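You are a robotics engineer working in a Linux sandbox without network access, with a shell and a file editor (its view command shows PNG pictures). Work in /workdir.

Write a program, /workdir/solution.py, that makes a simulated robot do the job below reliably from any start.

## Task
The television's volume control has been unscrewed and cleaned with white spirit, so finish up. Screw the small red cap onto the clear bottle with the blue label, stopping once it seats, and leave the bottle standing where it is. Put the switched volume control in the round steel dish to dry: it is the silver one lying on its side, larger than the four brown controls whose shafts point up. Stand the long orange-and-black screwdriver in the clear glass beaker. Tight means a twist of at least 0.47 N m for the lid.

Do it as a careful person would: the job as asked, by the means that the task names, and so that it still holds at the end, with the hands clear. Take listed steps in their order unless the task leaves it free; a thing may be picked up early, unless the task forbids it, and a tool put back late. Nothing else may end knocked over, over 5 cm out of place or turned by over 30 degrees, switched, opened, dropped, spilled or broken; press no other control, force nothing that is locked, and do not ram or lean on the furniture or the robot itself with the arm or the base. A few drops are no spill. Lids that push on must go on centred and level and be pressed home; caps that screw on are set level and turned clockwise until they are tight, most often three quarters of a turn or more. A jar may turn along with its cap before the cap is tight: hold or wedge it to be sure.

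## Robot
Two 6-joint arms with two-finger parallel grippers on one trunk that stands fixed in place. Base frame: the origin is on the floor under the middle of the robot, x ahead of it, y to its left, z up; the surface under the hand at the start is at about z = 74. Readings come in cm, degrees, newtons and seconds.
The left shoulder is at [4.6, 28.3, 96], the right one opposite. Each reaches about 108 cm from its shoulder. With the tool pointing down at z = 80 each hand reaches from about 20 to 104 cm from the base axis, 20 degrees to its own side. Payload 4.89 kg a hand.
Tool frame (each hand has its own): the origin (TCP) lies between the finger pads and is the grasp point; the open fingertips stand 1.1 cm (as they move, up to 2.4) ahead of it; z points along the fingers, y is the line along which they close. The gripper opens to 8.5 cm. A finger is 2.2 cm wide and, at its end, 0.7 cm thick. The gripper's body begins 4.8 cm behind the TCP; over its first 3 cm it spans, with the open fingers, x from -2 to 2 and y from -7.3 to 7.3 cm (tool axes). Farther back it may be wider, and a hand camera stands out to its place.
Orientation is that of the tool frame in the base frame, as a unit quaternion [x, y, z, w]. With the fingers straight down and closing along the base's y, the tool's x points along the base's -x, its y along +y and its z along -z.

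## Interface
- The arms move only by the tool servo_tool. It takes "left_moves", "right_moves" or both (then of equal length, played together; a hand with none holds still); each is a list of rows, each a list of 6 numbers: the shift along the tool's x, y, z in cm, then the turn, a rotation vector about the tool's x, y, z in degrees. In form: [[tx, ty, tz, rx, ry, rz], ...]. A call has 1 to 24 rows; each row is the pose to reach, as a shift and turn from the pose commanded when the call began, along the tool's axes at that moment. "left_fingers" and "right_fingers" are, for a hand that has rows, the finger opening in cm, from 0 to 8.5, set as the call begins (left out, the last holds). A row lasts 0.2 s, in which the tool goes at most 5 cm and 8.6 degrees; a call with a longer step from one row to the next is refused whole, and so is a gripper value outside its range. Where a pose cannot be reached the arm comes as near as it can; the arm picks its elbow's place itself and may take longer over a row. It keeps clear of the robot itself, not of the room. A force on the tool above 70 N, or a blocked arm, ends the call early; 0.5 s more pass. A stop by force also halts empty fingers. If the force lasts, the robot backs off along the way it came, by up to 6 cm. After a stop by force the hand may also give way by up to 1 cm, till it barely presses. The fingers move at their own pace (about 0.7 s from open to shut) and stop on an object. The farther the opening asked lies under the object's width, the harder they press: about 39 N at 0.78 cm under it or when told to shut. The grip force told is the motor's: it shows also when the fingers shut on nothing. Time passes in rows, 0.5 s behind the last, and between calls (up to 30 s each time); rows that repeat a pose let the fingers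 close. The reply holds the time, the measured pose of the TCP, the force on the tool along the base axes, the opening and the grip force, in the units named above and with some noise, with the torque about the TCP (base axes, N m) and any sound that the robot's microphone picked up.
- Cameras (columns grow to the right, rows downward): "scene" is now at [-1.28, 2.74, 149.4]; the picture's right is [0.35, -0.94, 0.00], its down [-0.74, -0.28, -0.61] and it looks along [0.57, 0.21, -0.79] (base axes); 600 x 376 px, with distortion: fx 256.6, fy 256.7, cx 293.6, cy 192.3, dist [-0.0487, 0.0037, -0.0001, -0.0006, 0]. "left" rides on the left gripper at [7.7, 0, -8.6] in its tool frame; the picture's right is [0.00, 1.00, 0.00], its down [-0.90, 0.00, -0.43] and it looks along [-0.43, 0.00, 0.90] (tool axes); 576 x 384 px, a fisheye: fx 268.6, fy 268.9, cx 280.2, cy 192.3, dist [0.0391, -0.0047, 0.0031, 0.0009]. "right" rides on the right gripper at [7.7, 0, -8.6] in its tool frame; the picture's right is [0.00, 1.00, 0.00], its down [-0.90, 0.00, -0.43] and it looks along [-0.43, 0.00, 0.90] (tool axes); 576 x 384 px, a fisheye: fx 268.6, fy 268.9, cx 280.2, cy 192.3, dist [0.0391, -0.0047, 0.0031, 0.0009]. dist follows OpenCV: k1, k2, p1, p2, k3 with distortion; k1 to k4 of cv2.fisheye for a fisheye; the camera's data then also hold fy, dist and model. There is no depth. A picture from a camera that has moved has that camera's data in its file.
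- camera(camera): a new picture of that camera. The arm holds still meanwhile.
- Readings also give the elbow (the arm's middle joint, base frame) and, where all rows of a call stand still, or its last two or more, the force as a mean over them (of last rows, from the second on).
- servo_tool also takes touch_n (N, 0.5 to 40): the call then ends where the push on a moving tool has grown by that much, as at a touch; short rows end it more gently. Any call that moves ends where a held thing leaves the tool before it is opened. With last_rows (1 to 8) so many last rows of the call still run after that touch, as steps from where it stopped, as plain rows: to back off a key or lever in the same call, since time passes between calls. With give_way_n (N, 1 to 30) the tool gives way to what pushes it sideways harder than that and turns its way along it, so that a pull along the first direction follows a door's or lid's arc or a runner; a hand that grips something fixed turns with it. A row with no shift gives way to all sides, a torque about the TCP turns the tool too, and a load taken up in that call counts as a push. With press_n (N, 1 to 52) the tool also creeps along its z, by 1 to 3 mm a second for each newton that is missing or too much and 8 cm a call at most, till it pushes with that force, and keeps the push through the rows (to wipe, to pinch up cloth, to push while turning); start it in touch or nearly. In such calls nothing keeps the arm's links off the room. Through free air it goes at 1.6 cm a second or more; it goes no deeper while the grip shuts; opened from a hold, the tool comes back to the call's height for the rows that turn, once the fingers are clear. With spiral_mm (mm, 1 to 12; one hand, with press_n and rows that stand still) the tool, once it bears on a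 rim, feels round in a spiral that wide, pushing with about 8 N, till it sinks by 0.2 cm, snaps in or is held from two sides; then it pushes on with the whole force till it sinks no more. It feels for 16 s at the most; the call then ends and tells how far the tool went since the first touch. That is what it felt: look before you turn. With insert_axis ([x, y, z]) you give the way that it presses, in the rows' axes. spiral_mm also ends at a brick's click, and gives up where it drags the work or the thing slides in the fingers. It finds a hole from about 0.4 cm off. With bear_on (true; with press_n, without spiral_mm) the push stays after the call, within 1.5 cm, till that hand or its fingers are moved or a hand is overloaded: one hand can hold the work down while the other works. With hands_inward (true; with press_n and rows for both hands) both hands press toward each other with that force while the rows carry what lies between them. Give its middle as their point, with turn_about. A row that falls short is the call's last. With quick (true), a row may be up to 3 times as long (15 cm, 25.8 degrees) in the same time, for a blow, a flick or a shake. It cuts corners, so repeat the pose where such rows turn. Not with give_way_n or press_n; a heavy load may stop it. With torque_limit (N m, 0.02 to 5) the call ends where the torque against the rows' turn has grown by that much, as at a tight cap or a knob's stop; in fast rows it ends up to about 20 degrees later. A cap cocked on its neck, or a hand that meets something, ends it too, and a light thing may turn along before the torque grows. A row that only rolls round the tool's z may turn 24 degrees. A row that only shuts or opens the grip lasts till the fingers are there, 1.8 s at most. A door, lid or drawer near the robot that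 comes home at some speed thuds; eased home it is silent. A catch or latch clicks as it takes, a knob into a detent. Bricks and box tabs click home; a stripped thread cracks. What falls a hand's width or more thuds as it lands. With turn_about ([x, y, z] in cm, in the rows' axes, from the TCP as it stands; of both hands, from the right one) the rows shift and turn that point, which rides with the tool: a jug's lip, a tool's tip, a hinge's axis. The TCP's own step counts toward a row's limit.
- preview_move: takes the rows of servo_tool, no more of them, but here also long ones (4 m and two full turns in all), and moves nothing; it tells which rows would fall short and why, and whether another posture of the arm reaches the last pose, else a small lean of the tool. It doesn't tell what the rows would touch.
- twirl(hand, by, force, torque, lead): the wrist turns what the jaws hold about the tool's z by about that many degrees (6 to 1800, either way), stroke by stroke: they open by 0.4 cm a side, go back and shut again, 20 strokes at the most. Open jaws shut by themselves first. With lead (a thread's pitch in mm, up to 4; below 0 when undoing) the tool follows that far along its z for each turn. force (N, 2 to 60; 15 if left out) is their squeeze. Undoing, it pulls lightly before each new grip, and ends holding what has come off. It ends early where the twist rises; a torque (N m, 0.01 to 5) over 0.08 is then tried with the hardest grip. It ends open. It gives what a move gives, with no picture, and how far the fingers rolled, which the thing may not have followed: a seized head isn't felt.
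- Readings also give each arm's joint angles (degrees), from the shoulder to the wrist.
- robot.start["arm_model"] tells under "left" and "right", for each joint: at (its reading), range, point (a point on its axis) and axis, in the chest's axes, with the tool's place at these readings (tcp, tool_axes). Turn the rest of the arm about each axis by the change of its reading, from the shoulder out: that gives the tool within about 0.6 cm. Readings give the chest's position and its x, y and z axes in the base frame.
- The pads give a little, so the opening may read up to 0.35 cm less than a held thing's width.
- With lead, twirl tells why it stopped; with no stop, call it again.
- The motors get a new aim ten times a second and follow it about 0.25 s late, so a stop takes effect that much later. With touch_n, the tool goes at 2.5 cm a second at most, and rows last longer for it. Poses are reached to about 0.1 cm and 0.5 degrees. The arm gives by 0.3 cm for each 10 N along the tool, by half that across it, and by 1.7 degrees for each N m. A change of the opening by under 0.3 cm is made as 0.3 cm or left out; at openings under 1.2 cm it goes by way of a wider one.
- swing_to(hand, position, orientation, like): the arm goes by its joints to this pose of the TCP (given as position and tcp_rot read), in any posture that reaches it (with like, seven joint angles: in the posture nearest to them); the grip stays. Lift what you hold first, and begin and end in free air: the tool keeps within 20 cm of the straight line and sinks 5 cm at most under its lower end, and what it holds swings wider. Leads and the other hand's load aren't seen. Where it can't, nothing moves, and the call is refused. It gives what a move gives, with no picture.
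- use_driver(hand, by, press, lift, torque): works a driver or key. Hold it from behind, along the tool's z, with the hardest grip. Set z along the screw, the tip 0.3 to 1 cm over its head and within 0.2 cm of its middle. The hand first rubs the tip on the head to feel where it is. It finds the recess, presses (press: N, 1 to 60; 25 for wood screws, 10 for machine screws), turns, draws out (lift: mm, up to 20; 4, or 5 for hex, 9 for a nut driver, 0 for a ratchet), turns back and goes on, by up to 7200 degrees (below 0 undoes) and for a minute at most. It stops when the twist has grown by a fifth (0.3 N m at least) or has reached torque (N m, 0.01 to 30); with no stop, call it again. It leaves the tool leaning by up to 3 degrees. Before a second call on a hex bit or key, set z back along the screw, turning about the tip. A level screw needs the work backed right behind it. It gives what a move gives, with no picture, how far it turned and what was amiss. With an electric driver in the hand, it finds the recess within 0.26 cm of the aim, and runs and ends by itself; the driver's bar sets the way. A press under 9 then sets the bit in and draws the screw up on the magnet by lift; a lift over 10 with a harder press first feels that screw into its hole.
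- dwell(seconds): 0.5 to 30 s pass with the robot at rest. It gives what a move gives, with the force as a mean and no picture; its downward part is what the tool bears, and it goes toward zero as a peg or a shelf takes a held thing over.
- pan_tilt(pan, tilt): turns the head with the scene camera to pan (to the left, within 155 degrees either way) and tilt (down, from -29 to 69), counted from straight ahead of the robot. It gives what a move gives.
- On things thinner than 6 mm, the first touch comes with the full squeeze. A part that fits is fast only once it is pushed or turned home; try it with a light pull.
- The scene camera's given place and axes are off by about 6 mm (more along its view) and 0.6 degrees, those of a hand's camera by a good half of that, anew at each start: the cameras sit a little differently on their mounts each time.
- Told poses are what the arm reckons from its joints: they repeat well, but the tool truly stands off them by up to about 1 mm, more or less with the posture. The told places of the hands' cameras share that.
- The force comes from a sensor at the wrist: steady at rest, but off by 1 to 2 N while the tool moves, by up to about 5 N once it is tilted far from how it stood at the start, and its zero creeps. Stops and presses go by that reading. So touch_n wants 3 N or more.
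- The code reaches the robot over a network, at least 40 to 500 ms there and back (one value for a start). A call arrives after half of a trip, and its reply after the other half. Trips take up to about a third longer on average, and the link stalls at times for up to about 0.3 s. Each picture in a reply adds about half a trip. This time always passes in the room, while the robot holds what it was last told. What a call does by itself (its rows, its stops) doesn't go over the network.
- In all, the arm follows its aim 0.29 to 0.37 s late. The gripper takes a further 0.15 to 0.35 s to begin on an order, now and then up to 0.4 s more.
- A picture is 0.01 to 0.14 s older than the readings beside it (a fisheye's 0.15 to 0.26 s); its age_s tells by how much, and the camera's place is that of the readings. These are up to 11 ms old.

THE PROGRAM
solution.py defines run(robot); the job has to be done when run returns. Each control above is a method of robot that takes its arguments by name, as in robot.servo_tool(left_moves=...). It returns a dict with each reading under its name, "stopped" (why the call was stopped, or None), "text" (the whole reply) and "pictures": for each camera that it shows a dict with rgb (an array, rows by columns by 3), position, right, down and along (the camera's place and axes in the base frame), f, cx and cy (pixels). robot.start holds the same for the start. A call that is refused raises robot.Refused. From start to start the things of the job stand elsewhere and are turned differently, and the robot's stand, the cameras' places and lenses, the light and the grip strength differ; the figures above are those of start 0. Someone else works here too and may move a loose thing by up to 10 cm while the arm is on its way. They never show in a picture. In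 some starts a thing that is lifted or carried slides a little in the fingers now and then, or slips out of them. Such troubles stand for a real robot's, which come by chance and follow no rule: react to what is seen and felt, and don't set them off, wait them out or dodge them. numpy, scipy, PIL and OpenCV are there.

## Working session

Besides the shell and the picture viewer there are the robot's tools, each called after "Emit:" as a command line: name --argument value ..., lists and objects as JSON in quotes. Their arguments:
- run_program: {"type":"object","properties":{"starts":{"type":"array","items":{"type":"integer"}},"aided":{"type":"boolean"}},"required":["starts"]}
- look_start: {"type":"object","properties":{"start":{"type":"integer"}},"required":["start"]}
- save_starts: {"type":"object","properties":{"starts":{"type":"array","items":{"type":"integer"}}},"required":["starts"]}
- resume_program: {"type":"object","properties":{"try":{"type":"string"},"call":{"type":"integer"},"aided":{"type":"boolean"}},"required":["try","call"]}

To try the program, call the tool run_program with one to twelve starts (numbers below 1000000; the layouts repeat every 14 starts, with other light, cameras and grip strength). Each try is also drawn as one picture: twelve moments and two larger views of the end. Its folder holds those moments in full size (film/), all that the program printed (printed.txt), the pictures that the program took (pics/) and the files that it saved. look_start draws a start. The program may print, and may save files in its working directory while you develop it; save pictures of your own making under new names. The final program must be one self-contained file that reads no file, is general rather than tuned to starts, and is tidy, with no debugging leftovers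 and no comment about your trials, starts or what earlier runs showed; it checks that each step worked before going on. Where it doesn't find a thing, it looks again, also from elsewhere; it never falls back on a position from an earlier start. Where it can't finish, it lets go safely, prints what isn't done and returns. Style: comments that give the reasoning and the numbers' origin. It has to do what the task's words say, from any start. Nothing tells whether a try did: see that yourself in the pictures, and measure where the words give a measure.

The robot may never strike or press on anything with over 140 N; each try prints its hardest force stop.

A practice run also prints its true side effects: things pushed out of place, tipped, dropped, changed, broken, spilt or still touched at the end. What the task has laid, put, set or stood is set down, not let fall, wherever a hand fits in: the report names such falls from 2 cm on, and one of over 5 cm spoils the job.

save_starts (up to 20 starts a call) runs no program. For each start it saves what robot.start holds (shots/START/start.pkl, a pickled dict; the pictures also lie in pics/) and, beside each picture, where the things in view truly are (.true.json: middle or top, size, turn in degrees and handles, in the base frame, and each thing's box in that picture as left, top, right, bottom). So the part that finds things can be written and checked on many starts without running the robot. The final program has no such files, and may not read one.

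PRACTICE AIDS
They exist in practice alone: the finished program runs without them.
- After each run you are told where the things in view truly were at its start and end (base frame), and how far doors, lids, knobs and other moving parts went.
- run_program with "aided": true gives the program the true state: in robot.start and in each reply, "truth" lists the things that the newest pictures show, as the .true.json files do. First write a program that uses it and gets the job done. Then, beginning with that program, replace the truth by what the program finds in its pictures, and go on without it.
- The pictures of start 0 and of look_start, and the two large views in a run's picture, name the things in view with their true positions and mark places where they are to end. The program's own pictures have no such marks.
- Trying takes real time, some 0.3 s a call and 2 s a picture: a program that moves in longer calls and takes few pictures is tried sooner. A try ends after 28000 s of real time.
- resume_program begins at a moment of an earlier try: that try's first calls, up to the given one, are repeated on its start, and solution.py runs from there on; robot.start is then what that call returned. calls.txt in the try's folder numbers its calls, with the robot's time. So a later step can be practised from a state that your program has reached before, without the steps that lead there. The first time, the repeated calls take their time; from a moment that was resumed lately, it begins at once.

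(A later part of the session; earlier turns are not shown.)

```bash
cd /workdir/dev; cat p_head.py p_arm.py
```

```text
from functools import cached_property
from itertools import product

import cv2
import numpy as np
from scipy import ndimage
from scipy.optimize import least_squares
from scipy.spatial.distance import cdist
from scipy.spatial.transform import Rotation

# Lengths are in cm, angles in degrees, places in the base frame.
TABLE = 74.0
UP = np.array([0.0, 0.0, 1.0])

CAP_RADIUS, CAP_HEIGHT = 1.72, 2.2
BOTTLE_RADIUS, BOTTLE_TOP = 3.8, TABLE + 24.3
DISH_RADIUS, DISH_TOP = 7.3, TABLE + 4.2
BEAKER_RADIUS, BEAKER_TOP = 3.45, TABLE + 9.3
RING_RADIUS, RING = 1.75, TABLE + 22.2
CAP_SEAT = TABLE + 22.5
DISH_FLOOR, BEAKER_FLOOR = TABLE + 1.4, TABLE + 0.3
HOVER = 10.5
STROKE, TIGHT = 70, 0.62
OPENING = {"cap": 5.5, "control": 6.5, "screwdriver": 5.5}
WIDTH = {"cap": (3.15, 3.75), "control": (1.8, 6.2), "screwdriver": (3.0, 3.6)}
SURVEY = {"right": [(54, -28, 104, 0, -22), (68, -44, 108, 0, 0), (68, -12, 108, 0, 0), (90, -22, 108, 5, 10)],
          "left": [(56, 16, 104, 0, -22), (63, 29, 108, 0, 0), (80, 4, 108, -10, 0), (94, 20, 106, -10, 15)]}
DRIVER_TIP, DRIVER_SLOPE = 15.9, 4.3


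class Trouble(Exception):
    """A step did not work out; the text says what was seen or felt."""


def unit(v):
    v = np.asarray(v, float)
    return v / np.maximum(np.linalg.norm(v, axis=-1, keepdims=True), 1e-9)


def level(heading):
    """The level unit vector with this heading."""
    a = np.radians(heading)
    return np.stack([np.cos(a), np.sin(a), np.zeros_like(a)], -1)


def bearing(v):
    return np.degrees(np.arctan2(v[..., 1], v[..., 0]))


def wrap(angle):
    return (angle + 180.0) % 360.0 - 180.0


def at_height(place, z):
    return np.array([place[0], place[1], z])


def apart(a, b):
    """Level distance between two places."""
    return float(np.hypot(a[0] - b[0], a[1] - b[1]))



# ---------------------------------------------------------------- the things
# A thing's state is [x, y, z, yaw, pitch]: its middle and the direction of its own x axis.
# Its shape is a list of convex parts, each a cloud of points; sizes are from close pictures.

def lathe(profile, y=0.0):
    """A part that is round about the x axis, from its (x, radius) pairs."""
    return np.array([(x, y + r * c, r * s) for x, r in profile for c, s, _ in level(np.arange(0, 360, 12))])


# The cap's x runs from its mouth to its top.
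CAP = [lathe([(-1.1, CAP_RADIUS), (0.85, CAP_RADIUS), (1.1, 1.5)])]
# The control's x runs along its shaft: two cans, bush, shaft and the switch box beside them.
CONTROL = [lathe([(-0.15, 1.2), (1.25, 1.2)], 0.35), lathe([(-1.65, 0.92), (-0.15, 0.92)], 0.35),
           lathe([(1.25, 0.42), (2.0, 0.42)], 0.35), lathe([(2.0, 0.3), (3.9, 0.3)], 0.35),
           np.array(list(product((-2.0, -0.15), (-1.25, -0.3), (-1.15, 1.15))))]
# The screwdriver's x runs from the middle of its handle to its tip.
SCREWDRIVER = [lathe([(-4.6, 0.5), (-4.35, 1.1), (-3.8, 1.5), (-3, 1.63), (0, 1.6), (1.5, 1.52),
                      (2.5, 1.38), (3.4, 1.15)]),
               lathe([(3.4, 1.13), (4.9, 1.3), (5.4, 1.13), (5.8, 0.55)]),
               lathe([(5.8, 0.3), (15.2, 0.3), (DRIVER_TIP, 0.12)])]
# Balls [x, y, z, radius] that cover the things that get carried.
BALLS = {"cap": np.array([(0, 0, 0, 1.9)]), "control": np.array([(-0.3, 0, 0, 2.1), (2.8, 0.3, 0, 1.1)]),
         "screwdriver": np.array([(x, 0, 0, 1.7) for x in np.arange(-3, 4.6, 1.5)]
                                 + [(x, 0, 0, 0.6) for x in np.arange(6.5, DRIVER_TIP)])}


def placed(points, state):
    """Points of a thing's own frame in the base frame."""
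    pitch, side = np.radians(state[4]), level(state[3] + 90)
    along = level(state[3]) * np.cos(pitch) + UP * np.sin(pitch)
    return state[:3] + np.asarray(points, float) @ np.array([along, side, np.cross(along, side)])


# ---------------------------------------------------------------- the arms
# A pose is [x, y, z, heading, lean]. The fingers always close along a level
# line; they point down at lean 0 and swing up toward the heading as it grows.

def pose_at(place, heading, lean):
    return np.array([*place, heading, lean], float)


def tool_axes(pose):
    """The tool's x, y and z as columns, for one pose or an array of them."""
    pose = np.asarray(pose, float)
    ahead, side = level(pose[..., 3]), level(pose[..., 3] + 90)
    lean = np.radians(pose[..., 4])[..., None]
    z = ahead * np.sin(lean) - UP * np.cos(lean)
    return np.stack([np.cross(side, z), side, z], -1)


def shifted(pose, by):
    return pose + np.array([*by, 0.0, 0.0])


def raised(pose, by):
    return shifted(pose, by * UP)


def backed(pose, distance):
    """The pose drawn back along its fingers."""
    return shifted(pose, -distance * tool_axes(pose)[:, 2])


def swung(pose, about, angle):
    """The pose turned anticlockwise about the upright line through a place."""
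    arm = Rotation.from_rotvec(angle * UP, degrees=True).apply(pose[:3] - about[:3])
    return pose_at(about[:3] + arm, pose[3] + angle, pose[4])


def between(waypoints, step, turn=7.0):
    """The waypoints joined by straight rows, without the first pose."""
    rows = []
    for a, b in zip(waypoints[:-1], waypoints[1:]):
        d = b - a
        n = int(np.ceil(max(np.linalg.norm(d[:3]) / step, np.hypot(*d[3:]) / turn, 1)))
        rows += [a + d * (i + 1) / n for i in range(n)]
    return np.array(rows)


def fingertip(gap):
    """How far the tips stand ahead of the TCP: 1.1 cm open, 2.4 cm shut."""
    return np.interp(gap, [0, 2, 3.5, 5, 6.5, 7.5, 8.5], [2.4, 2.4, 2.3, 2.1, 1.8, 1.5, 1.1])


def hand_balls(gap):
    """Balls [x, y, z, radius] in the tool frame that cover the hand and its camera."""
    tip, y = fingertip(gap), gap / 2
    balls = [(0, 0, -7, 2.6), (0, 0, -12, 4.2), (0, 0, -16, 4.2), (0, 0, -20, 4.2),
             (0, 0, -24, 4.6), (0, 0, -27.5, 4.4), (8.2, 0, -9.6, 2.1), (5.3, 0, -11, 1.6),
             (-4.6, 0, -9.9, 2.4)]
    for s in (1, -1):
        balls += [(x, s * (y + 0.4), tip - z, 0.55) for x in (-0.65, 0.65) for z in (0.5, 1.7, 2.9)]
        balls += [(0, s * (y + 1.4), tip - 4.8, 1.7), (0, s * (4.4 + 0.15 * gap), tip - 8.7, 2.0),
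                  (0, s * 3.0, -7.5, 2.2)]
    return np.array(balls, float)


class Held:
    """A thing in the fingers: its state at one pose of the hand, from which the others follow."""

    def __init__(self, name, state, pose):
        self.name, self.state, self.pose, self.source = name, state, pose, pose

    @property
    def aligned(self):
        """1 if the thing's x points along the hand's heading, -1 if against it."""
        return np.cos(np.radians(self.state[3] - self.pose[3]))

    def local(self, points):
        """Points of the thing's own frame in the tool frame."""
        return (placed(points, self.state) - self.pose[:3]) @ tool_axes(self.pose)

    @property
    def balls(self):
        return np.column_stack([self.local(BALLS[self.name][:, :3]), BALLS[self.name][:, 3]])

    def state_at(self, pose):
        heading, lean = (pose - self.pose)[3:]
        middle = pose[:3] + tool_axes(pose) @ self.local([0, 0, 0])
        return np.array([*middle, self.state[3] + heading, self.state[4] + self.aligned * lean])

    def pose_for(self, x, place, heading, pitch):
        """The hand's pose that gives the thing this pitch and puts the point x of its axis at that place."""
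        pose = pose_at(place[:3], heading, self.pose[4] + np.sign(self.aligned) * (pitch - self.state[4]))
        return shifted(pose, -tool_axes(pose) @ self.local([x, 0, 0]))


class Arm:
    """One arm: where it is, what it can reach, and its moves."""

    def __init__(self, job, side):
        self.job, self.side = job, side
        self.held = self.mount = self.way_out = None
        start = job.robot.start
        model = start["arm_model"][side]
        chest = np.array(start["chest axes"])
        self.base, _, _, elbow, wrist, on_link, _ = model["point"] @ chest + start["chest position"]
        across, along = model["axis"][1] @ chest, model["tool_axes"][2] @ chest
        tcp = model["tcp"] @ chest + start["chest position"]
        self.hand = (tcp - on_link) @ along
        centre = tcp - self.hand * along

        def flat(v):
            return np.linalg.norm(v - across * (v @ across))

        self.upper, self.fore = flat(elbow - self.base), flat(wrist - elbow)
        self.link, self.offset = flat(centre - wrist), (centre - self.base) @ across
        self.home = pose_at((45, np.sign(self.base[1]) * 32, TABLE + 38), 0, 0)

    @property
    def other(self):
        return self.job.left if self is self.job.right else self.job.right

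    def read(self, name):
        return np.array(self.job.reading[f"{self.side}_{name}"], float)

    @property
    def gap(self):
        return float(self.read("finger_gap"))

    @property
    def load(self):
        return self.held.balls if self.held else np.zeros((0, 4))

    @property
    def frame(self):
        return self.read("position"), Rotation.from_quat(self.read("tcp_rot")).as_matrix()

    @property
    def pose(self):
        place, axes = self.frame
        heading = bearing(axes[:, 1]) - 90
        lean = np.degrees(np.arctan2(axes[:, 2] @ level(heading), -axes[2, 2]))
        return self.unwound(pose_at(place, heading, lean))

    def facing(self, place):
        """The heading of the arm's plane when its wrist is over this place."""
        d = np.asarray(place)[..., :2] - self.base[:2]
        reach = np.maximum(np.linalg.norm(d, axis=-1), 20)
        return bearing(d) - np.degrees(np.arcsin(self.offset / reach))

    def unwound(self, pose):
        """The same pose with the heading that the last joint reaches without a full turn."""
        middle = self.facing(pose[:3] - self.hand * tool_axes(pose)[:, 2])
        return pose_at(pose[:3], middle + wrap(pose[3] - middle), pose[4])

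    def solve(self, poses, gap, load):
        """Closed-form posture (elbow up) for each pose: whether it is comfortably
        within reach, and balls that cover load, hand, wrist and forearm."""
        poses = np.atleast_2d(poses)
        axes = tool_axes(poses)
        x, z = axes[..., 0], axes[..., 2]
        centre = poses[:, :3] - self.hand * z
        plane = self.facing(centre)
        ahead, across = level(plane), level(plane + 90)
        link = unit(np.cross(z, across))
        wrist = centre - self.link * link - self.offset * across
        out, up = ((wrist - self.base) * ahead).sum(1), wrist[:, 2] - self.base[2]
        span = np.hypot(out, up)
        cos_bend = (span ** 2 - self.upper ** 2 - self.fore ** 2) / (2 * self.upper * self.fore)
        bend = np.arccos(np.clip(cos_bend, -1, 1))
        rise = np.arctan2(up, out) + np.arctan2(self.fore * np.sin(bend),
                                                self.upper + self.fore * np.cos(bend))
        elbow = self.base + self.upper * (ahead * np.cos(rise)[:, None] + UP * np.sin(rise)[:, None])
        roll = np.degrees(np.arccos(np.clip(-(x * link).sum(1), -1, 1)))
        # Stay off the stretched and the folded elbow, the wrist's singularity
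        # and the last joint's stop at 175 degrees.
        good = ((bend > np.radians(12)) & (bend < np.radians(150)) & (roll < 168)
                & (np.abs((z * across).sum(1)) < 0.9))
        local = np.vstack([hand_balls(gap), load])
        links = ([(centre - t * self.link * link, 4.6) for t in (0.5, 1.0, 1.15)]
                 + [(wrist + t * self.offset * across, 4.8) for t in (0.5, 0.0, -0.2)]
                 + [(wrist + t * (elbow - wrist), 5.0) for t in np.linspace(0.15, 1, 6)])
        places = np.concatenate([poses[:, None, :3] + np.einsum("nij,kj->nki", axes, local[:, :3]),
                                 np.stack([place for place, _ in links], 1)], 1)
        return good, places, np.append(local[:, 3], [radius for _, radius in links])

    def send(self, rows, fingers=None, **options):
        """One servo call; the rows are relative to the tool."""
        if fingers is not None:
            options[f"{self.side}_fingers"] = float(np.clip(fingers, 0, 8.5))
        options[f"{self.side}_moves"] = np.round(rows, 3).tolist()
        self.job.reading = self.job.robot.servo_tool(**options)
        return self.job.reading["stopped"]

    def follow(self, poses, **options):
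        """Goes through the poses. Tells whether a touch or twist that was asked for ended
        the move; any other stop, and a thing lost from the fingers, is a trouble."""
        for first in range(0, len(poses), 24):
            part = np.array(poses[first:first + 24])
            place, axes = self.frame
            turns = Rotation.from_matrix(axes.T @ tool_axes(part)).as_rotvec(degrees=True)
            stopped = self.send(np.hstack([(part[:, :3] - place) @ axes, turns]), **options)
            if self.held and self.gap < 1.5:
                raise Trouble(f"the {self.held.name} slipped out of the fingers")
            if stopped and "asked" in stopped:
                return True
            if stopped:
                raise Trouble(f"the {self.side} arm stopped: {stopped}")
            if np.linalg.norm(self.frame[0] - part[-1, :3]) > 2:
                raise Trouble(f"the {self.side} arm fell short of its goal")
        return False

    def line(self, goal, step=1.5, **options):
        return self.follow(between([self.pose, self.unwound(goal)], step), **options)

    def align(self, goal):
        """A straight move, corrected till the hand is within half a millimetre."""
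        for _ in range(3):
            self.line(goal)
            if np.linalg.norm(self.pose[:3] - goal[:3]) < 0.05:
                break

    def enter(self, goal, step=1.0, touch_n=6):
        """Goes in among the things, feeling its way, and notes the way back. Tells whether it touched."""
        self.way_out = self.pose if self.way_out is None else self.way_out
        return self.line(goal, step, touch_n=touch_n)

    def leave(self):
        if self.way_out is not None:
            goal, self.way_out = self.way_out, None
            self.line(goal)

    def fingers(self, gap):
        self.send(np.zeros((4, 6)), fingers=gap)

    def picture(self):
        # A picture is up to 0.26 s older than its readings, so the hand rests first.
        self.job.reading = self.job.robot.dwell(seconds=0.5)
        picture = self.job.robot.camera(camera=self.side)["pictures"][self.side]
        return View(picture, self.frame, self.gap, np.zeros(6) if self.mount is None else self.mount)
```

```bash
cd /workdir/dev; cat p_job.py
```

```text
# ---------------------------------------------------------------- the job

def pinch(state, heading, lean):
    """The pose whose pads hold a low thing's middle, their lowest corners 0.25 cm above what it lies on."""
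    a = np.radians(lean)
    floor = DISH_FLOOR if state[2] > DISH_FLOOR + 0.8 else TABLE
    z = floor + 0.25 + 2.3 * np.cos(a) + 1.1 * abs(np.sin(a))
    return pose_at(at_height(state, z) - 1.25 * np.sin(a) * level(heading), heading, lean)


def on_cap(foot, heading, lean):
    """The pose that grips an upright cap with the fingertips just short of its lower edge."""
    return pose_at(foot[:3] + 2.75 * UP - 0.3 * level(heading), heading, lean)


class Job:
    def __init__(self, robot):
        self.robot, self.reading = robot, robot.start
        self.left, self.right = Arm(self, "left"), Arm(self, "right")
        self.bench, self.places, self.wanted = None, {}, list(FINDERS)
        self.surveys, self.control_known = 0, False

    # ------------------------------------------------ moving and looking

    def travel(self, arm, goal, **options):
        way = Room(arm).route(arm.pose, arm.unwound(goal))
        if way is None:
            raise Trouble(f"the {arm.side} arm has no clear way")
        arm.follow(between(way, *((2.5, 5.0) if arm.held else (4.5, 7.4))), **options)
        arm.way_out = None

    def park(self, arm):
        if np.abs(arm.pose - arm.home).max() > 2:
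            self.travel(arm, arm.home)

    def find(self, name, views, sheet):
        """Looks for a thing in these pictures, and notes its state if it is there."""
        sheet.allowed = self.bench.holds(sheet.xy, -2)
        if name == "control":
            others = {other: state for other, state in self.places.items() if other != name}
            sheet.allowed &= ~covered(sheet.xy, others, 0.5)
            if self.control_known:
                sheet.allowed &= self.bench.sheet.pick(self.bench.height, sheet.xy) < 1
        state = FINDERS[name](views, sheet)
        if state is not None:
            self.places[name] = state
        return state

    def spot(self, name, view):
        """Looks as far from a thing's last place as somebody may have moved it."""
        return self.find(name, [view], Sheet(self.places[name], 18, 0.1))

    def survey(self):
        """Both hands photograph the whole bench from above; each new survey from other places."""
        views, sideways = [], (0, -1, 1)[self.surveys % 3]
        for arm in (self.right, self.left):
            self.park(arm.other)
            taken = []
            for pose in SURVEY[arm.side] + np.array([-3 * abs(sideways), 6 * sideways, 0, 20 * sideways, 0]):
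                if Room(arm, gap=8.5).clearance(pose)[0] > 1:
                    self.travel(arm, pose, fingers=8.5)
                    taken.append(arm.picture())
            if arm.mount is None:
                arm.mount, _ = calibrate(taken)
            views += [View(view.picture, view.frame, view.gap, arm.mount) for view in taken]
        self.surveys += 1
        self.bench = self.bench or Bench(views)
        sheet = Sheet((82, -8), (44, 62), 0.2)
        self.places.pop("cap", None)
        for name in self.wanted:
            if name != "control" or self.control_known:
                self.find(name, views, sheet)
        self.bench.leave_out(self.places)
        if not self.control_known:
            self.single_out_control(views, sheet)
        self.park(self.left)

    def single_out_control(self, views, sheet):
        """Takes a close look at the likeliest lumps. From then on all others count as clutter."""
        sheet.allowed = self.bench.holds(sheet.xy) & ~covered(sheet.xy, self.places, 0.5)
        seen = []
        for _, _, state in rank_controls(views, sheet)[:3]:
            for pose in self.viewpoints(self.left, state, 23, (0, 15, 30, 45))[:1]:
                self.travel(self.left, pose)
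                near = Sheet(state, 14, 0.1)
                near.allowed = ~covered(near.xy, self.places, 0.5)
                seen += [(worth, close, state) for worth, _, close in rank_controls([self.left.picture()], near)]
            # The control is worth 0.25 or more, other lumps under 0.15.
            if any(worth > 0.22 for worth, _, _ in seen):
                break
        worth, close, state = max(seen, key=lambda one: one[0], default=(0, None, None))
        if worth > 0.15:
            self.places["control"], self.control_known = close, True
            self.bench.leave_out({"control": state})
            self.bench.leave_out(self.places)

    def viewpoints(self, arm, target, distance, tilts, headings=None, without=(), other_poses=None):
        """Poses with a free line of sight to the target, the best first, their cameras well apart.
        The target is put 15 degrees off the middle of the picture, away from the fingers."""
        camera, sight = np.array([7.7, 0, -8.6]), np.array([-np.sin(np.radians(10)), 0, np.cos(np.radians(10))])
        line = np.array([(*(camera + t * sight), 1.0) for t in np.arange(6, distance - 7, 3)])
        if headings is None:
            headings = arm.facing(target) + np.array(sorted(range(-150, 151, 25), key=abs))
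        options = list(product(enumerate(headings), enumerate(tilts)))
        poses = np.array([pose_at(target[:3], heading, tilt - 10) for (_, heading), (_, tilt) in options])
        poses[:, :3] -= tool_axes(poses) @ (camera + distance * sight)
        free = Room(arm, without, 8.5, line, other_poses).clearance(poses)
        worth = np.minimum(free, 5) - np.array([0.1 * i + 0.4 * j for (i, _), (j, _) in options])
        chosen, cameras = [], poses[:, :3] + tool_axes(poses) @ camera
        for i in np.argsort(-worth):
            if free[i] > 1 and all(np.linalg.norm(cameras[i] - cameras[j]) > 12 for j in chosen):
                chosen.append(i)
        return list(poses[chosen])

    def locate(self, name, arm):
        """Looks for a thing near its last place, from up to three sides."""
        if name not in self.places:
            raise Trouble(f"the {name} has not been seen")
        target = at_height(self.places[name], min(self.places[name][2], TABLE + 17))
        tilts = (35, 50) if name == "bottle" else (10, 25, 40, 55)
        for pose in self.viewpoints(arm, target, 30, tilts, without=[name])[:3]:
            self.travel(arm, pose, fingers=8.5)
            if self.spot(name, arm.picture()) is not None:
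                return
        raise Trouble(f"the {name} is not where it was")

    # ------------------------------------------------ picking up and setting down

    def grip_room(self, arm, name, grip):
        """The clearance on the way down to a grip."""
        return Room(arm, [name], OPENING[name]).along([grip, raised(grip, HOVER)])

    def pick_up(self, name, plan):
        """plan(state) gives arm and grip. The hand looks from above the grip,
        and goes down only when the thing is still where the plan has it."""
        if name not in self.places:
            raise Trouble(f"the {name} has not been seen")
        for _ in range(5):
            planned = self.places[name]
            arm, grip = plan(planned)
            self.park(arm.other)
            self.travel(arm, raised(grip, HOVER), fingers=OPENING[name])
            view = arm.picture()
            if "beaker" in self.places and apart(self.places["beaker"], grip) < 25:
                self.spot("beaker", view)
            state = self.spot(name, view)
            if state is None:
                self.locate(name, arm)
                continue
            # The control is gripped alike whichever way its shaft points.
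            turn = wrap(2 * (state[3] - planned[3])) / 2 if name == "control" else wrap(state[3] - planned[3])
            grip = shifted(swung(grip, planned, turn), at_height(state[:2] - planned[:2], 0))
            if (apart(state, planned) > 2 or abs(turn) > 20 or abs(state[2] - planned[2]) > 0.3
                    or self.grip_room(arm, name, grip) < -0.4):
                continue
            arm.line(raised(grip, HOVER))
            if not arm.enter(grip) or arm.pose[2] < grip[2] + 0.4:
                arm.fingers(0)
                if WIDTH[name][0] < arm.gap < WIDTH[name][1]:
                    arm.held = Held(name, self.places.pop(name), arm.pose)
                    arm.leave()
                    return arm
                arm.fingers(OPENING[name])
            arm.leave()
        raise Trouble(f"the {name} could not be gripped")

    def lower(self, arm, pose):
        """Lowers the load toward a pose till it touches; gives the height above that pose."""
        if not arm.enter(raised(pose, 1.2), touch_n=5):
            arm.enter(raised(pose, -2), 0.25, 3)
        return arm.pose[2] - pose[2]

    def release(self, arm):
        """Opens the fingers just clear of the load; gives the state in which it is left."""
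        held, arm.held = arm.held, None
        self.places[held.name] = held.state_at(arm.pose)
        arm.fingers(arm.gap + 1.7)
        return self.places[held.name]

    def refit(self, arm, views, shape, spread, image):
        """Measures anew how the load sits in the fingers, since it may have slid."""
        guess = arm.held.state_at(arm.pose)
        fits = []
        for along, pitch in product((0, -0.8, 0.8), (0, -10, 10)):
            fits.append(fit_shape(views, shape, [*placed([along, 0, 0], guess), guess[3], guess[4] + pitch],
                                  spread, image))
            if fits[0][1] > 0.9:
                break
        state, share = max(fits, key=lambda fit: fit[1])
        LOG.append(("refit", [round(f[1], 2) for f in fits]))
        if share < 0.4:
            raise Trouble(f"the {arm.held.name} does not sit in the fingers as it should")
        arm.held.state, arm.held.pose = state, arm.pose

    def let_go(self):
        """Puts back what the hands still hold, and takes them out of the way."""
        for arm in (self.right, self.left):
            if arm.gap < 1.5:
                arm.held = None
            elif not arm.held and arm.way_out is not None:
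                arm.fingers(arm.gap + 1.7)
            arm.leave()
        for arm in sorted((self.right, self.left), key=lambda arm: arm.held is not None):
            if arm.held:
                self.travel(arm, raised(arm.held.source, HOVER))
                self.lower(arm, arm.held.source)
                self.release(arm)
                arm.leave()
            self.park(arm)

    # ------------------------------------------------ the cap

    def cap_bottle(self):
        if "bottle" not in self.places:
            raise Trouble("the bottle has not been seen")
        lean = self.stroke_lean()
        self.pick_up("cap", lambda state: self.plan_cap_grip(state, lean))
        self.right.held.state[3] = self.right.held.pose[3]
        self.hold_bottle()
        self.set_cap()
        self.tighten(lean)
        self.wanted.remove("cap")
        self.let_go()

    def stroke(self, lean):
        """The grips at the start and at the end of one clockwise stroke on the seated cap."""
        foot = at_height(self.places["bottle"], CAP_SEAT + 0.15)
        return [on_cap(foot, self.right.facing(foot) + side * STROKE / 2, lean) for side in (1, -1)]

    def stroke_lean(self):
        """The bottle's top is too far and too high for fingers that point straight down."""
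        room = Room(self.right, ["bottle"], OPENING["cap"])

        def clearance(lean):
            first, last = self.stroke(lean)
            return room.along([raised(first, 6), first, last, raised(last, 6)])

        return choose([(0.02 * lean, lean) for lean in range(25, 56, 5)], clearance, "turn the cap")

    def plan_cap_grip(self, state, lean):
        arm, foot = self.right, at_height(state, TABLE)
        options = [(0.005 * abs(turn), on_cap(foot, arm.facing(foot) + turn, lean)) for turn in range(-150, 151, 10)]
        return arm, choose(options, lambda grip: self.grip_room(arm, "cap", grip), "grip the cap")

    def over_neck(self, height):
        """The pose that holds the cap level with its mouth this high above the neck."""
        neck = self.places["bottle"]
        return self.right.held.pose_for(-CAP_HEIGHT / 2, neck[:3] + height * UP,
                                        self.right.facing(neck) + STROKE / 2, 90)

    def neck_moved(self, view):
        """Measures the neck's place; tells whether it is far from where it was taken to be."""
        before = self.places["bottle"]
        neck = find_neck(view, before)
        if neck is None:
            self.left.leave()
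            self.locate("bottle", self.left)
            return True
        self.places["bottle"] = neck
        return apart(neck, before) > 1.0

    def hold_bottle(self):
        """The right hand brings the cap over the neck and watches it; the left
        one takes the bottle by the label, lightly, from the side."""
        right, left = self.right, self.left
        for _ in range(4):
            self.travel(right, self.over_neck(3))
            if self.neck_moved(right.picture()):
                self.park(left)
                continue
            # The pads have to reach just past the bottle's axis, and the palm has to stay off it.
            bottle = at_height(self.places["bottle"], TABLE + 12.5)
            room = Room(left, ["bottle"], 8.5, other_poses=between(self.stroke(right.pose[4]), 5, 20))

            def way(heading):
                return [pose_at(bottle - back * level(heading), heading, 65) for back in (9.6, 0.6)]

            before, hold = choose([(0.01 * abs(heading + 45), way(heading)) for heading in range(-90, 31, 5)],
                                  room.along, "hold the bottle")
            self.travel(left, before, fingers=8.5)
            self.neck_moved(right.picture())
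            if apart(self.places["bottle"], bottle) > 0.3:
                continue
            if not left.enter(hold, touch_n=5):
                # The bottle is 7.6 cm wide: this makes about 10 N.
                left.fingers(7.0)
                if left.read("gripper_force") > 3:
                    return
                left.fingers(8.5)
            left.leave()
        raise Trouble("the bottle could not be held")

    def set_cap(self):
        """Neck and cap are measured in the same picture, so that the camera's errors cancel."""
        arm = self.right
        arm.way_out = arm.pose
        for _ in range(2):
            view = arm.picture()
            if self.neck_moved(view):
                raise Trouble("the bottle is not in the left hand")
            self.refit(arm, [view], CAP, (0.5, 0.5, 0.5, 0, 10), "not_red")
            arm.align(self.over_neck(0.8))
        # The cap slides 1.55 cm over the neck before it meets the thread.
        if not arm.enter(self.over_neck(-2.4), 0.25, 4):
            raise Trouble("the cap met no neck")
        if arm.pose[2] > self.over_neck(-1.0)[2]:
            arm.send(np.zeros((4, 6)), press_n=8, spiral_mm=4, insert_axis=list(-arm.frame[1][2]))
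            LOG.append(self.reading["text"][:300])
        if arm.pose[2] > self.over_neck(-1.0)[2]:
            raise Trouble("the cap stands on the neck's rim")

    def torque(self):
        return np.mean([self.robot.dwell(seconds=0.5)["right_torque"][2] for _ in range(2)])

    def tighten(self, lean):
        """Turns the cap stroke by stroke, about the bottle's axis. The sensor's zero shifts with
        the hand's heading, so the twist that counts is the drop when the fingers let go."""
        arm, neck = self.right, self.places["bottle"]
        first, last = self.stroke(lean)
        arm.held, arm.way_out = None, None
        self.left.fingers(6.3)
        zeros, turned, twist = [(first[3], self.torque())], 0.0, 0.0
        while turned < 900:
            while twist < TIGHT and arm.pose[3] > last[3] + 1:
                # Once the cap seats, the twist grows by about 0.035 N m a degree.
                step = min(np.clip((TIGHT + 0.03 - twist) / 0.04, 2, 14), arm.pose[3] - last[3])
                rows = [swung(arm.pose, neck, -step * share) for share in (0.25, 0.5, 0.75, 1, 1, 1)]
                arm.follow(rows, press_n=6, insert_axis=list(-arm.frame[1][2]))
                turned += step
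                twist = max(twist, arm.read("torque")[2] - np.interp(arm.pose[3], *zip(*sorted(zeros))))
                LOG.append((round(turned), round(float(twist), 2), round(float(arm.pose[2]), 2)))
            loaded = self.torque()
            arm.fingers(5.0)
            arm.way_out = raised(arm.pose, 4)
            zeros = [(arm.pose[3], self.torque())]
            twist = loaded - zeros[0][1]
            LOG.append(("twist", round(float(twist), 2)))
            if twist > TIGHT - 0.08:
                if turned < 120:
                    raise Trouble("the cap has jammed")
                return
            for pose in (on_cap(at_height(neck, CAP_SEAT + 0.15), (first[3] + arm.pose[3]) / 2, lean), first):
                arm.align(pose)
                zeros.append((arm.pose[3], self.torque()))
            arm.way_out = raised(first, 4)
            arm.fingers(0)
            # The bare neck is 2.9 cm wide, and twisting it would break the bottle.
            if not WIDTH["cap"][0] < arm.gap < WIDTH["cap"][1]:
                raise Trouble("the cap has come off the neck")
        raise Trouble("the cap does not get tight")

    # ------------------------------------------------ the control

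    def dry_control(self):
        if "dish" not in self.places:
            raise Trouble("the dish has not been seen")
        arm = self.pick_up("control", self.plan_control_grip)
        for _ in range(4):
            dish = self.places["dish"]
            self.travel(arm, raised(self.plan_in_dish(arm, arm.pose[3]), HOVER))
            if self.spot("dish", arm.picture()) is None:
                self.locate("dish", arm.other)
                self.park(arm.other)
            elif apart(self.places["dish"], dish) < 2:
                if abs(self.lower(arm, self.plan_in_dish(arm, arm.pose[3]))) < 0.9:
                    break
                arm.leave()
        else:
            raise Trouble("the dish's floor was not met")
        state = self.release(arm)
        arm.leave()
        view = arm.picture()
        state, match = match_control([view], at_height(state, DISH_FLOOR + 1.2), 1.5)
        LOG.append(("in dish", round(float(match), 2)))
        self.places["control"] = state
        if self.spot("dish", view) is None or match < 0.2 or apart(state, self.places["dish"]) > 5:
            raise Trouble("the control is not seen in the dish")
        self.wanted.remove("control")
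        self.let_go()

    def plan_control_grip(self, state):
        """Across the shaft, on the round cans; end to end only where that has no room."""
        options = []
        for arm, quarter, turn, lean in product((self.left, self.right), range(4), (0, -15, 15), range(-30, 51, 10)):
            grip = arm.unwound(pinch(np.array([*placed([-0.2, 0, 0], state), 0, 0]), state[3] + 90 * quarter + turn, lean))
            drawback = (0.02 * abs(lean) + 0.04 * abs(turn) + 1.5 * (quarter % 2)
                        + 0.002 * abs(grip[3]) + 0.5 * (arm is self.right))
            options.append((drawback, (arm, grip)))
        return choose(options, lambda plan: self.grip_room(plan[0], "control", plan[1]), "grip the control")

    def plan_in_dish(self, arm, heading):
        middle = at_height(self.places["dish"], DISH_FLOOR + 1.2)
        room = Room(arm, gap=arm.gap + 1.7, load=np.zeros((0, 4)))
        options = [(0.005 * abs(turn), arm.held.pose_for(0, middle, heading + turn, arm.held.state[4]))
                   for turn in range(-180, 180, 15)]
        return choose(options, lambda pose: room.along([pose, raised(pose, HOVER)]), "reach into the dish")

    # ------------------------------------------------ the screwdriver

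    def stand_screwdriver(self):
        if "beaker" not in self.places:
            raise Trouble("the beaker has not been seen")
        arm = self.pick_up("screwdriver", self.plan_driver_grip)
        watcher = arm.other
        for _ in range(4):
            beaker = self.places["beaker"]
            heading = self.plan_insertion(arm, arm.held)
            way = self.insertion(arm.held, heading)
            self.travel(arm, way[0])
            view = self.watch(watcher, way)
            if view is None:
                self.locate("beaker", watcher)
            elif apart(self.places["beaker"], beaker) < 2:
                self.refit(arm, [arm.picture(), view], SCREWDRIVER, (1, 0, 1, 0, 10), "rgb")
                if self.insert(arm, self.insertion(arm.held, heading)):
                    break
            self.park(watcher)
        else:
            raise Trouble("the beaker's floor was not met")
        view = watcher.picture()
        state, _ = fit_shape([view], SCREWDRIVER, self.places["screwdriver"], (1, 1, 0.3, 15, 6))
        LOG.append(("stands", round(float(edge_match([view], SCREWDRIVER, state)[0]), 2)))
        self.wanted.remove("screwdriver")
        self.let_go()

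    def plan_driver_grip(self, state):
        """From the handle's end, the camera toward the tip, leaning so that the
        hand still points downward once the screwdriver is upright."""
        def clearance(plan):
            arm, grip = plan
            free = self.grip_room(arm, "screwdriver", grip)
            try:
                if free > -0.3:
                    self.plan_insertion(arm, Held("screwdriver", state, grip))
            except Trouble:
                return -np.inf
            return free

        options = [(0.03 * abs(lean + 40) + 1.0 * (arm is self.left), (arm, pinch(state, state[3] + 180, lean)))
                   for arm in (self.right, self.left) for lean in range(-50, 11, 10)]
        return choose(options, clearance, "grip the screwdriver")

    def insertion(self, held, heading):
        """Poses over the beaker, with the tip on its floor, leaning on its rim, and clear of it. Left alone,
        the screwdriver rests with its tip at the wall and leans by 28 degrees, so it is put nearly so."""
        beaker = self.places["beaker"]
        tip = at_height(beaker, BEAKER_FLOOR) - 2.0 * level(heading)
        over, down, leaning = (held.pose_for(DRIVER_TIP, place, heading, tilt - 90) for place, tilt in
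                               ((at_height(beaker, BEAKER_TOP + 2.5), 12), (tip, 12), (tip, 24)))
        return [over, down, leaning, backed(leaning, 7)]

    def plan_insertion(self, arm, held):
        room = Room(arm, ["screwdriver"], 5.0, np.zeros((0, 4)))
        facing = arm.facing(self.places["beaker"])
        return choose([(0.005 * abs(turn), facing + turn) for turn in range(-160, 161, 20)],
                      lambda heading: room.along(self.insertion(held, heading)), "reach over the beaker")

    def watch(self, arm, way):
        """Brings the free hand to where it sees beaker and screwdriver from the side; gives its picture."""
        target = at_height(self.places["beaker"], BEAKER_TOP + 5)
        headings = [way[0][3] + side * turn for turn in (90, 110, 70, 130, 50, 150) for side in (1, -1)]
        for pose in self.viewpoints(arm, target, 34, (50, 60, 40), headings, ["beaker"], np.array(way))[:2]:
            self.travel(arm, pose, fingers=8.5)
            view = arm.picture()
            if self.spot("beaker", view) is not None:
                return view
        return None

    def insert(self, arm, way):
        """Stands the screwdriver in the beaker, or comes back up if that is not there."""
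        over, down, leaning, clear = way
        beaker = self.places["beaker"]
        arm.line(over)
        height = self.lower(arm, down)
        seen = self.spot("beaker", arm.other.picture())
        LOG.append(("floor", round(float(height), 2)))
        if abs(height) > 1.2 or seen is None or apart(seen, beaker) > 1.2:
            arm.leave()
            return False
        arm.follow(between([arm.pose, arm.unwound(raised(leaning, height))], 0.5, 2))
        self.release(arm)
        arm.way_out = raised(clear, height)
        arm.leave()
        return True

    # ------------------------------------------------ all together

    def attempt(self, step):
        """Tries a step up to five times, each after a fresh look; gives the last trouble if it fails."""
        trouble = None
        for _ in range(5):
            try:
                if trouble:
                    self.let_go()
                if trouble or not self.surveys:
                    self.survey()
                return step()
            except (Trouble, self.robot.Refused) as error:
                trouble = error
                print(f"Trouble: {error}.")
        return trouble


def run(robot):
    job = Job(robot)
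    for step, text in ((job.cap_bottle, "the cap is not screwed on"),
                       (job.dry_control, "the volume control is not in the dish"),
                       (job.stand_screwdriver, "the screwdriver is not in the beaker")):
        trouble = job.attempt(step)
        if trouble:
            print(f"Not done: {text}, since {trouble}.")
            job.let_go()
```

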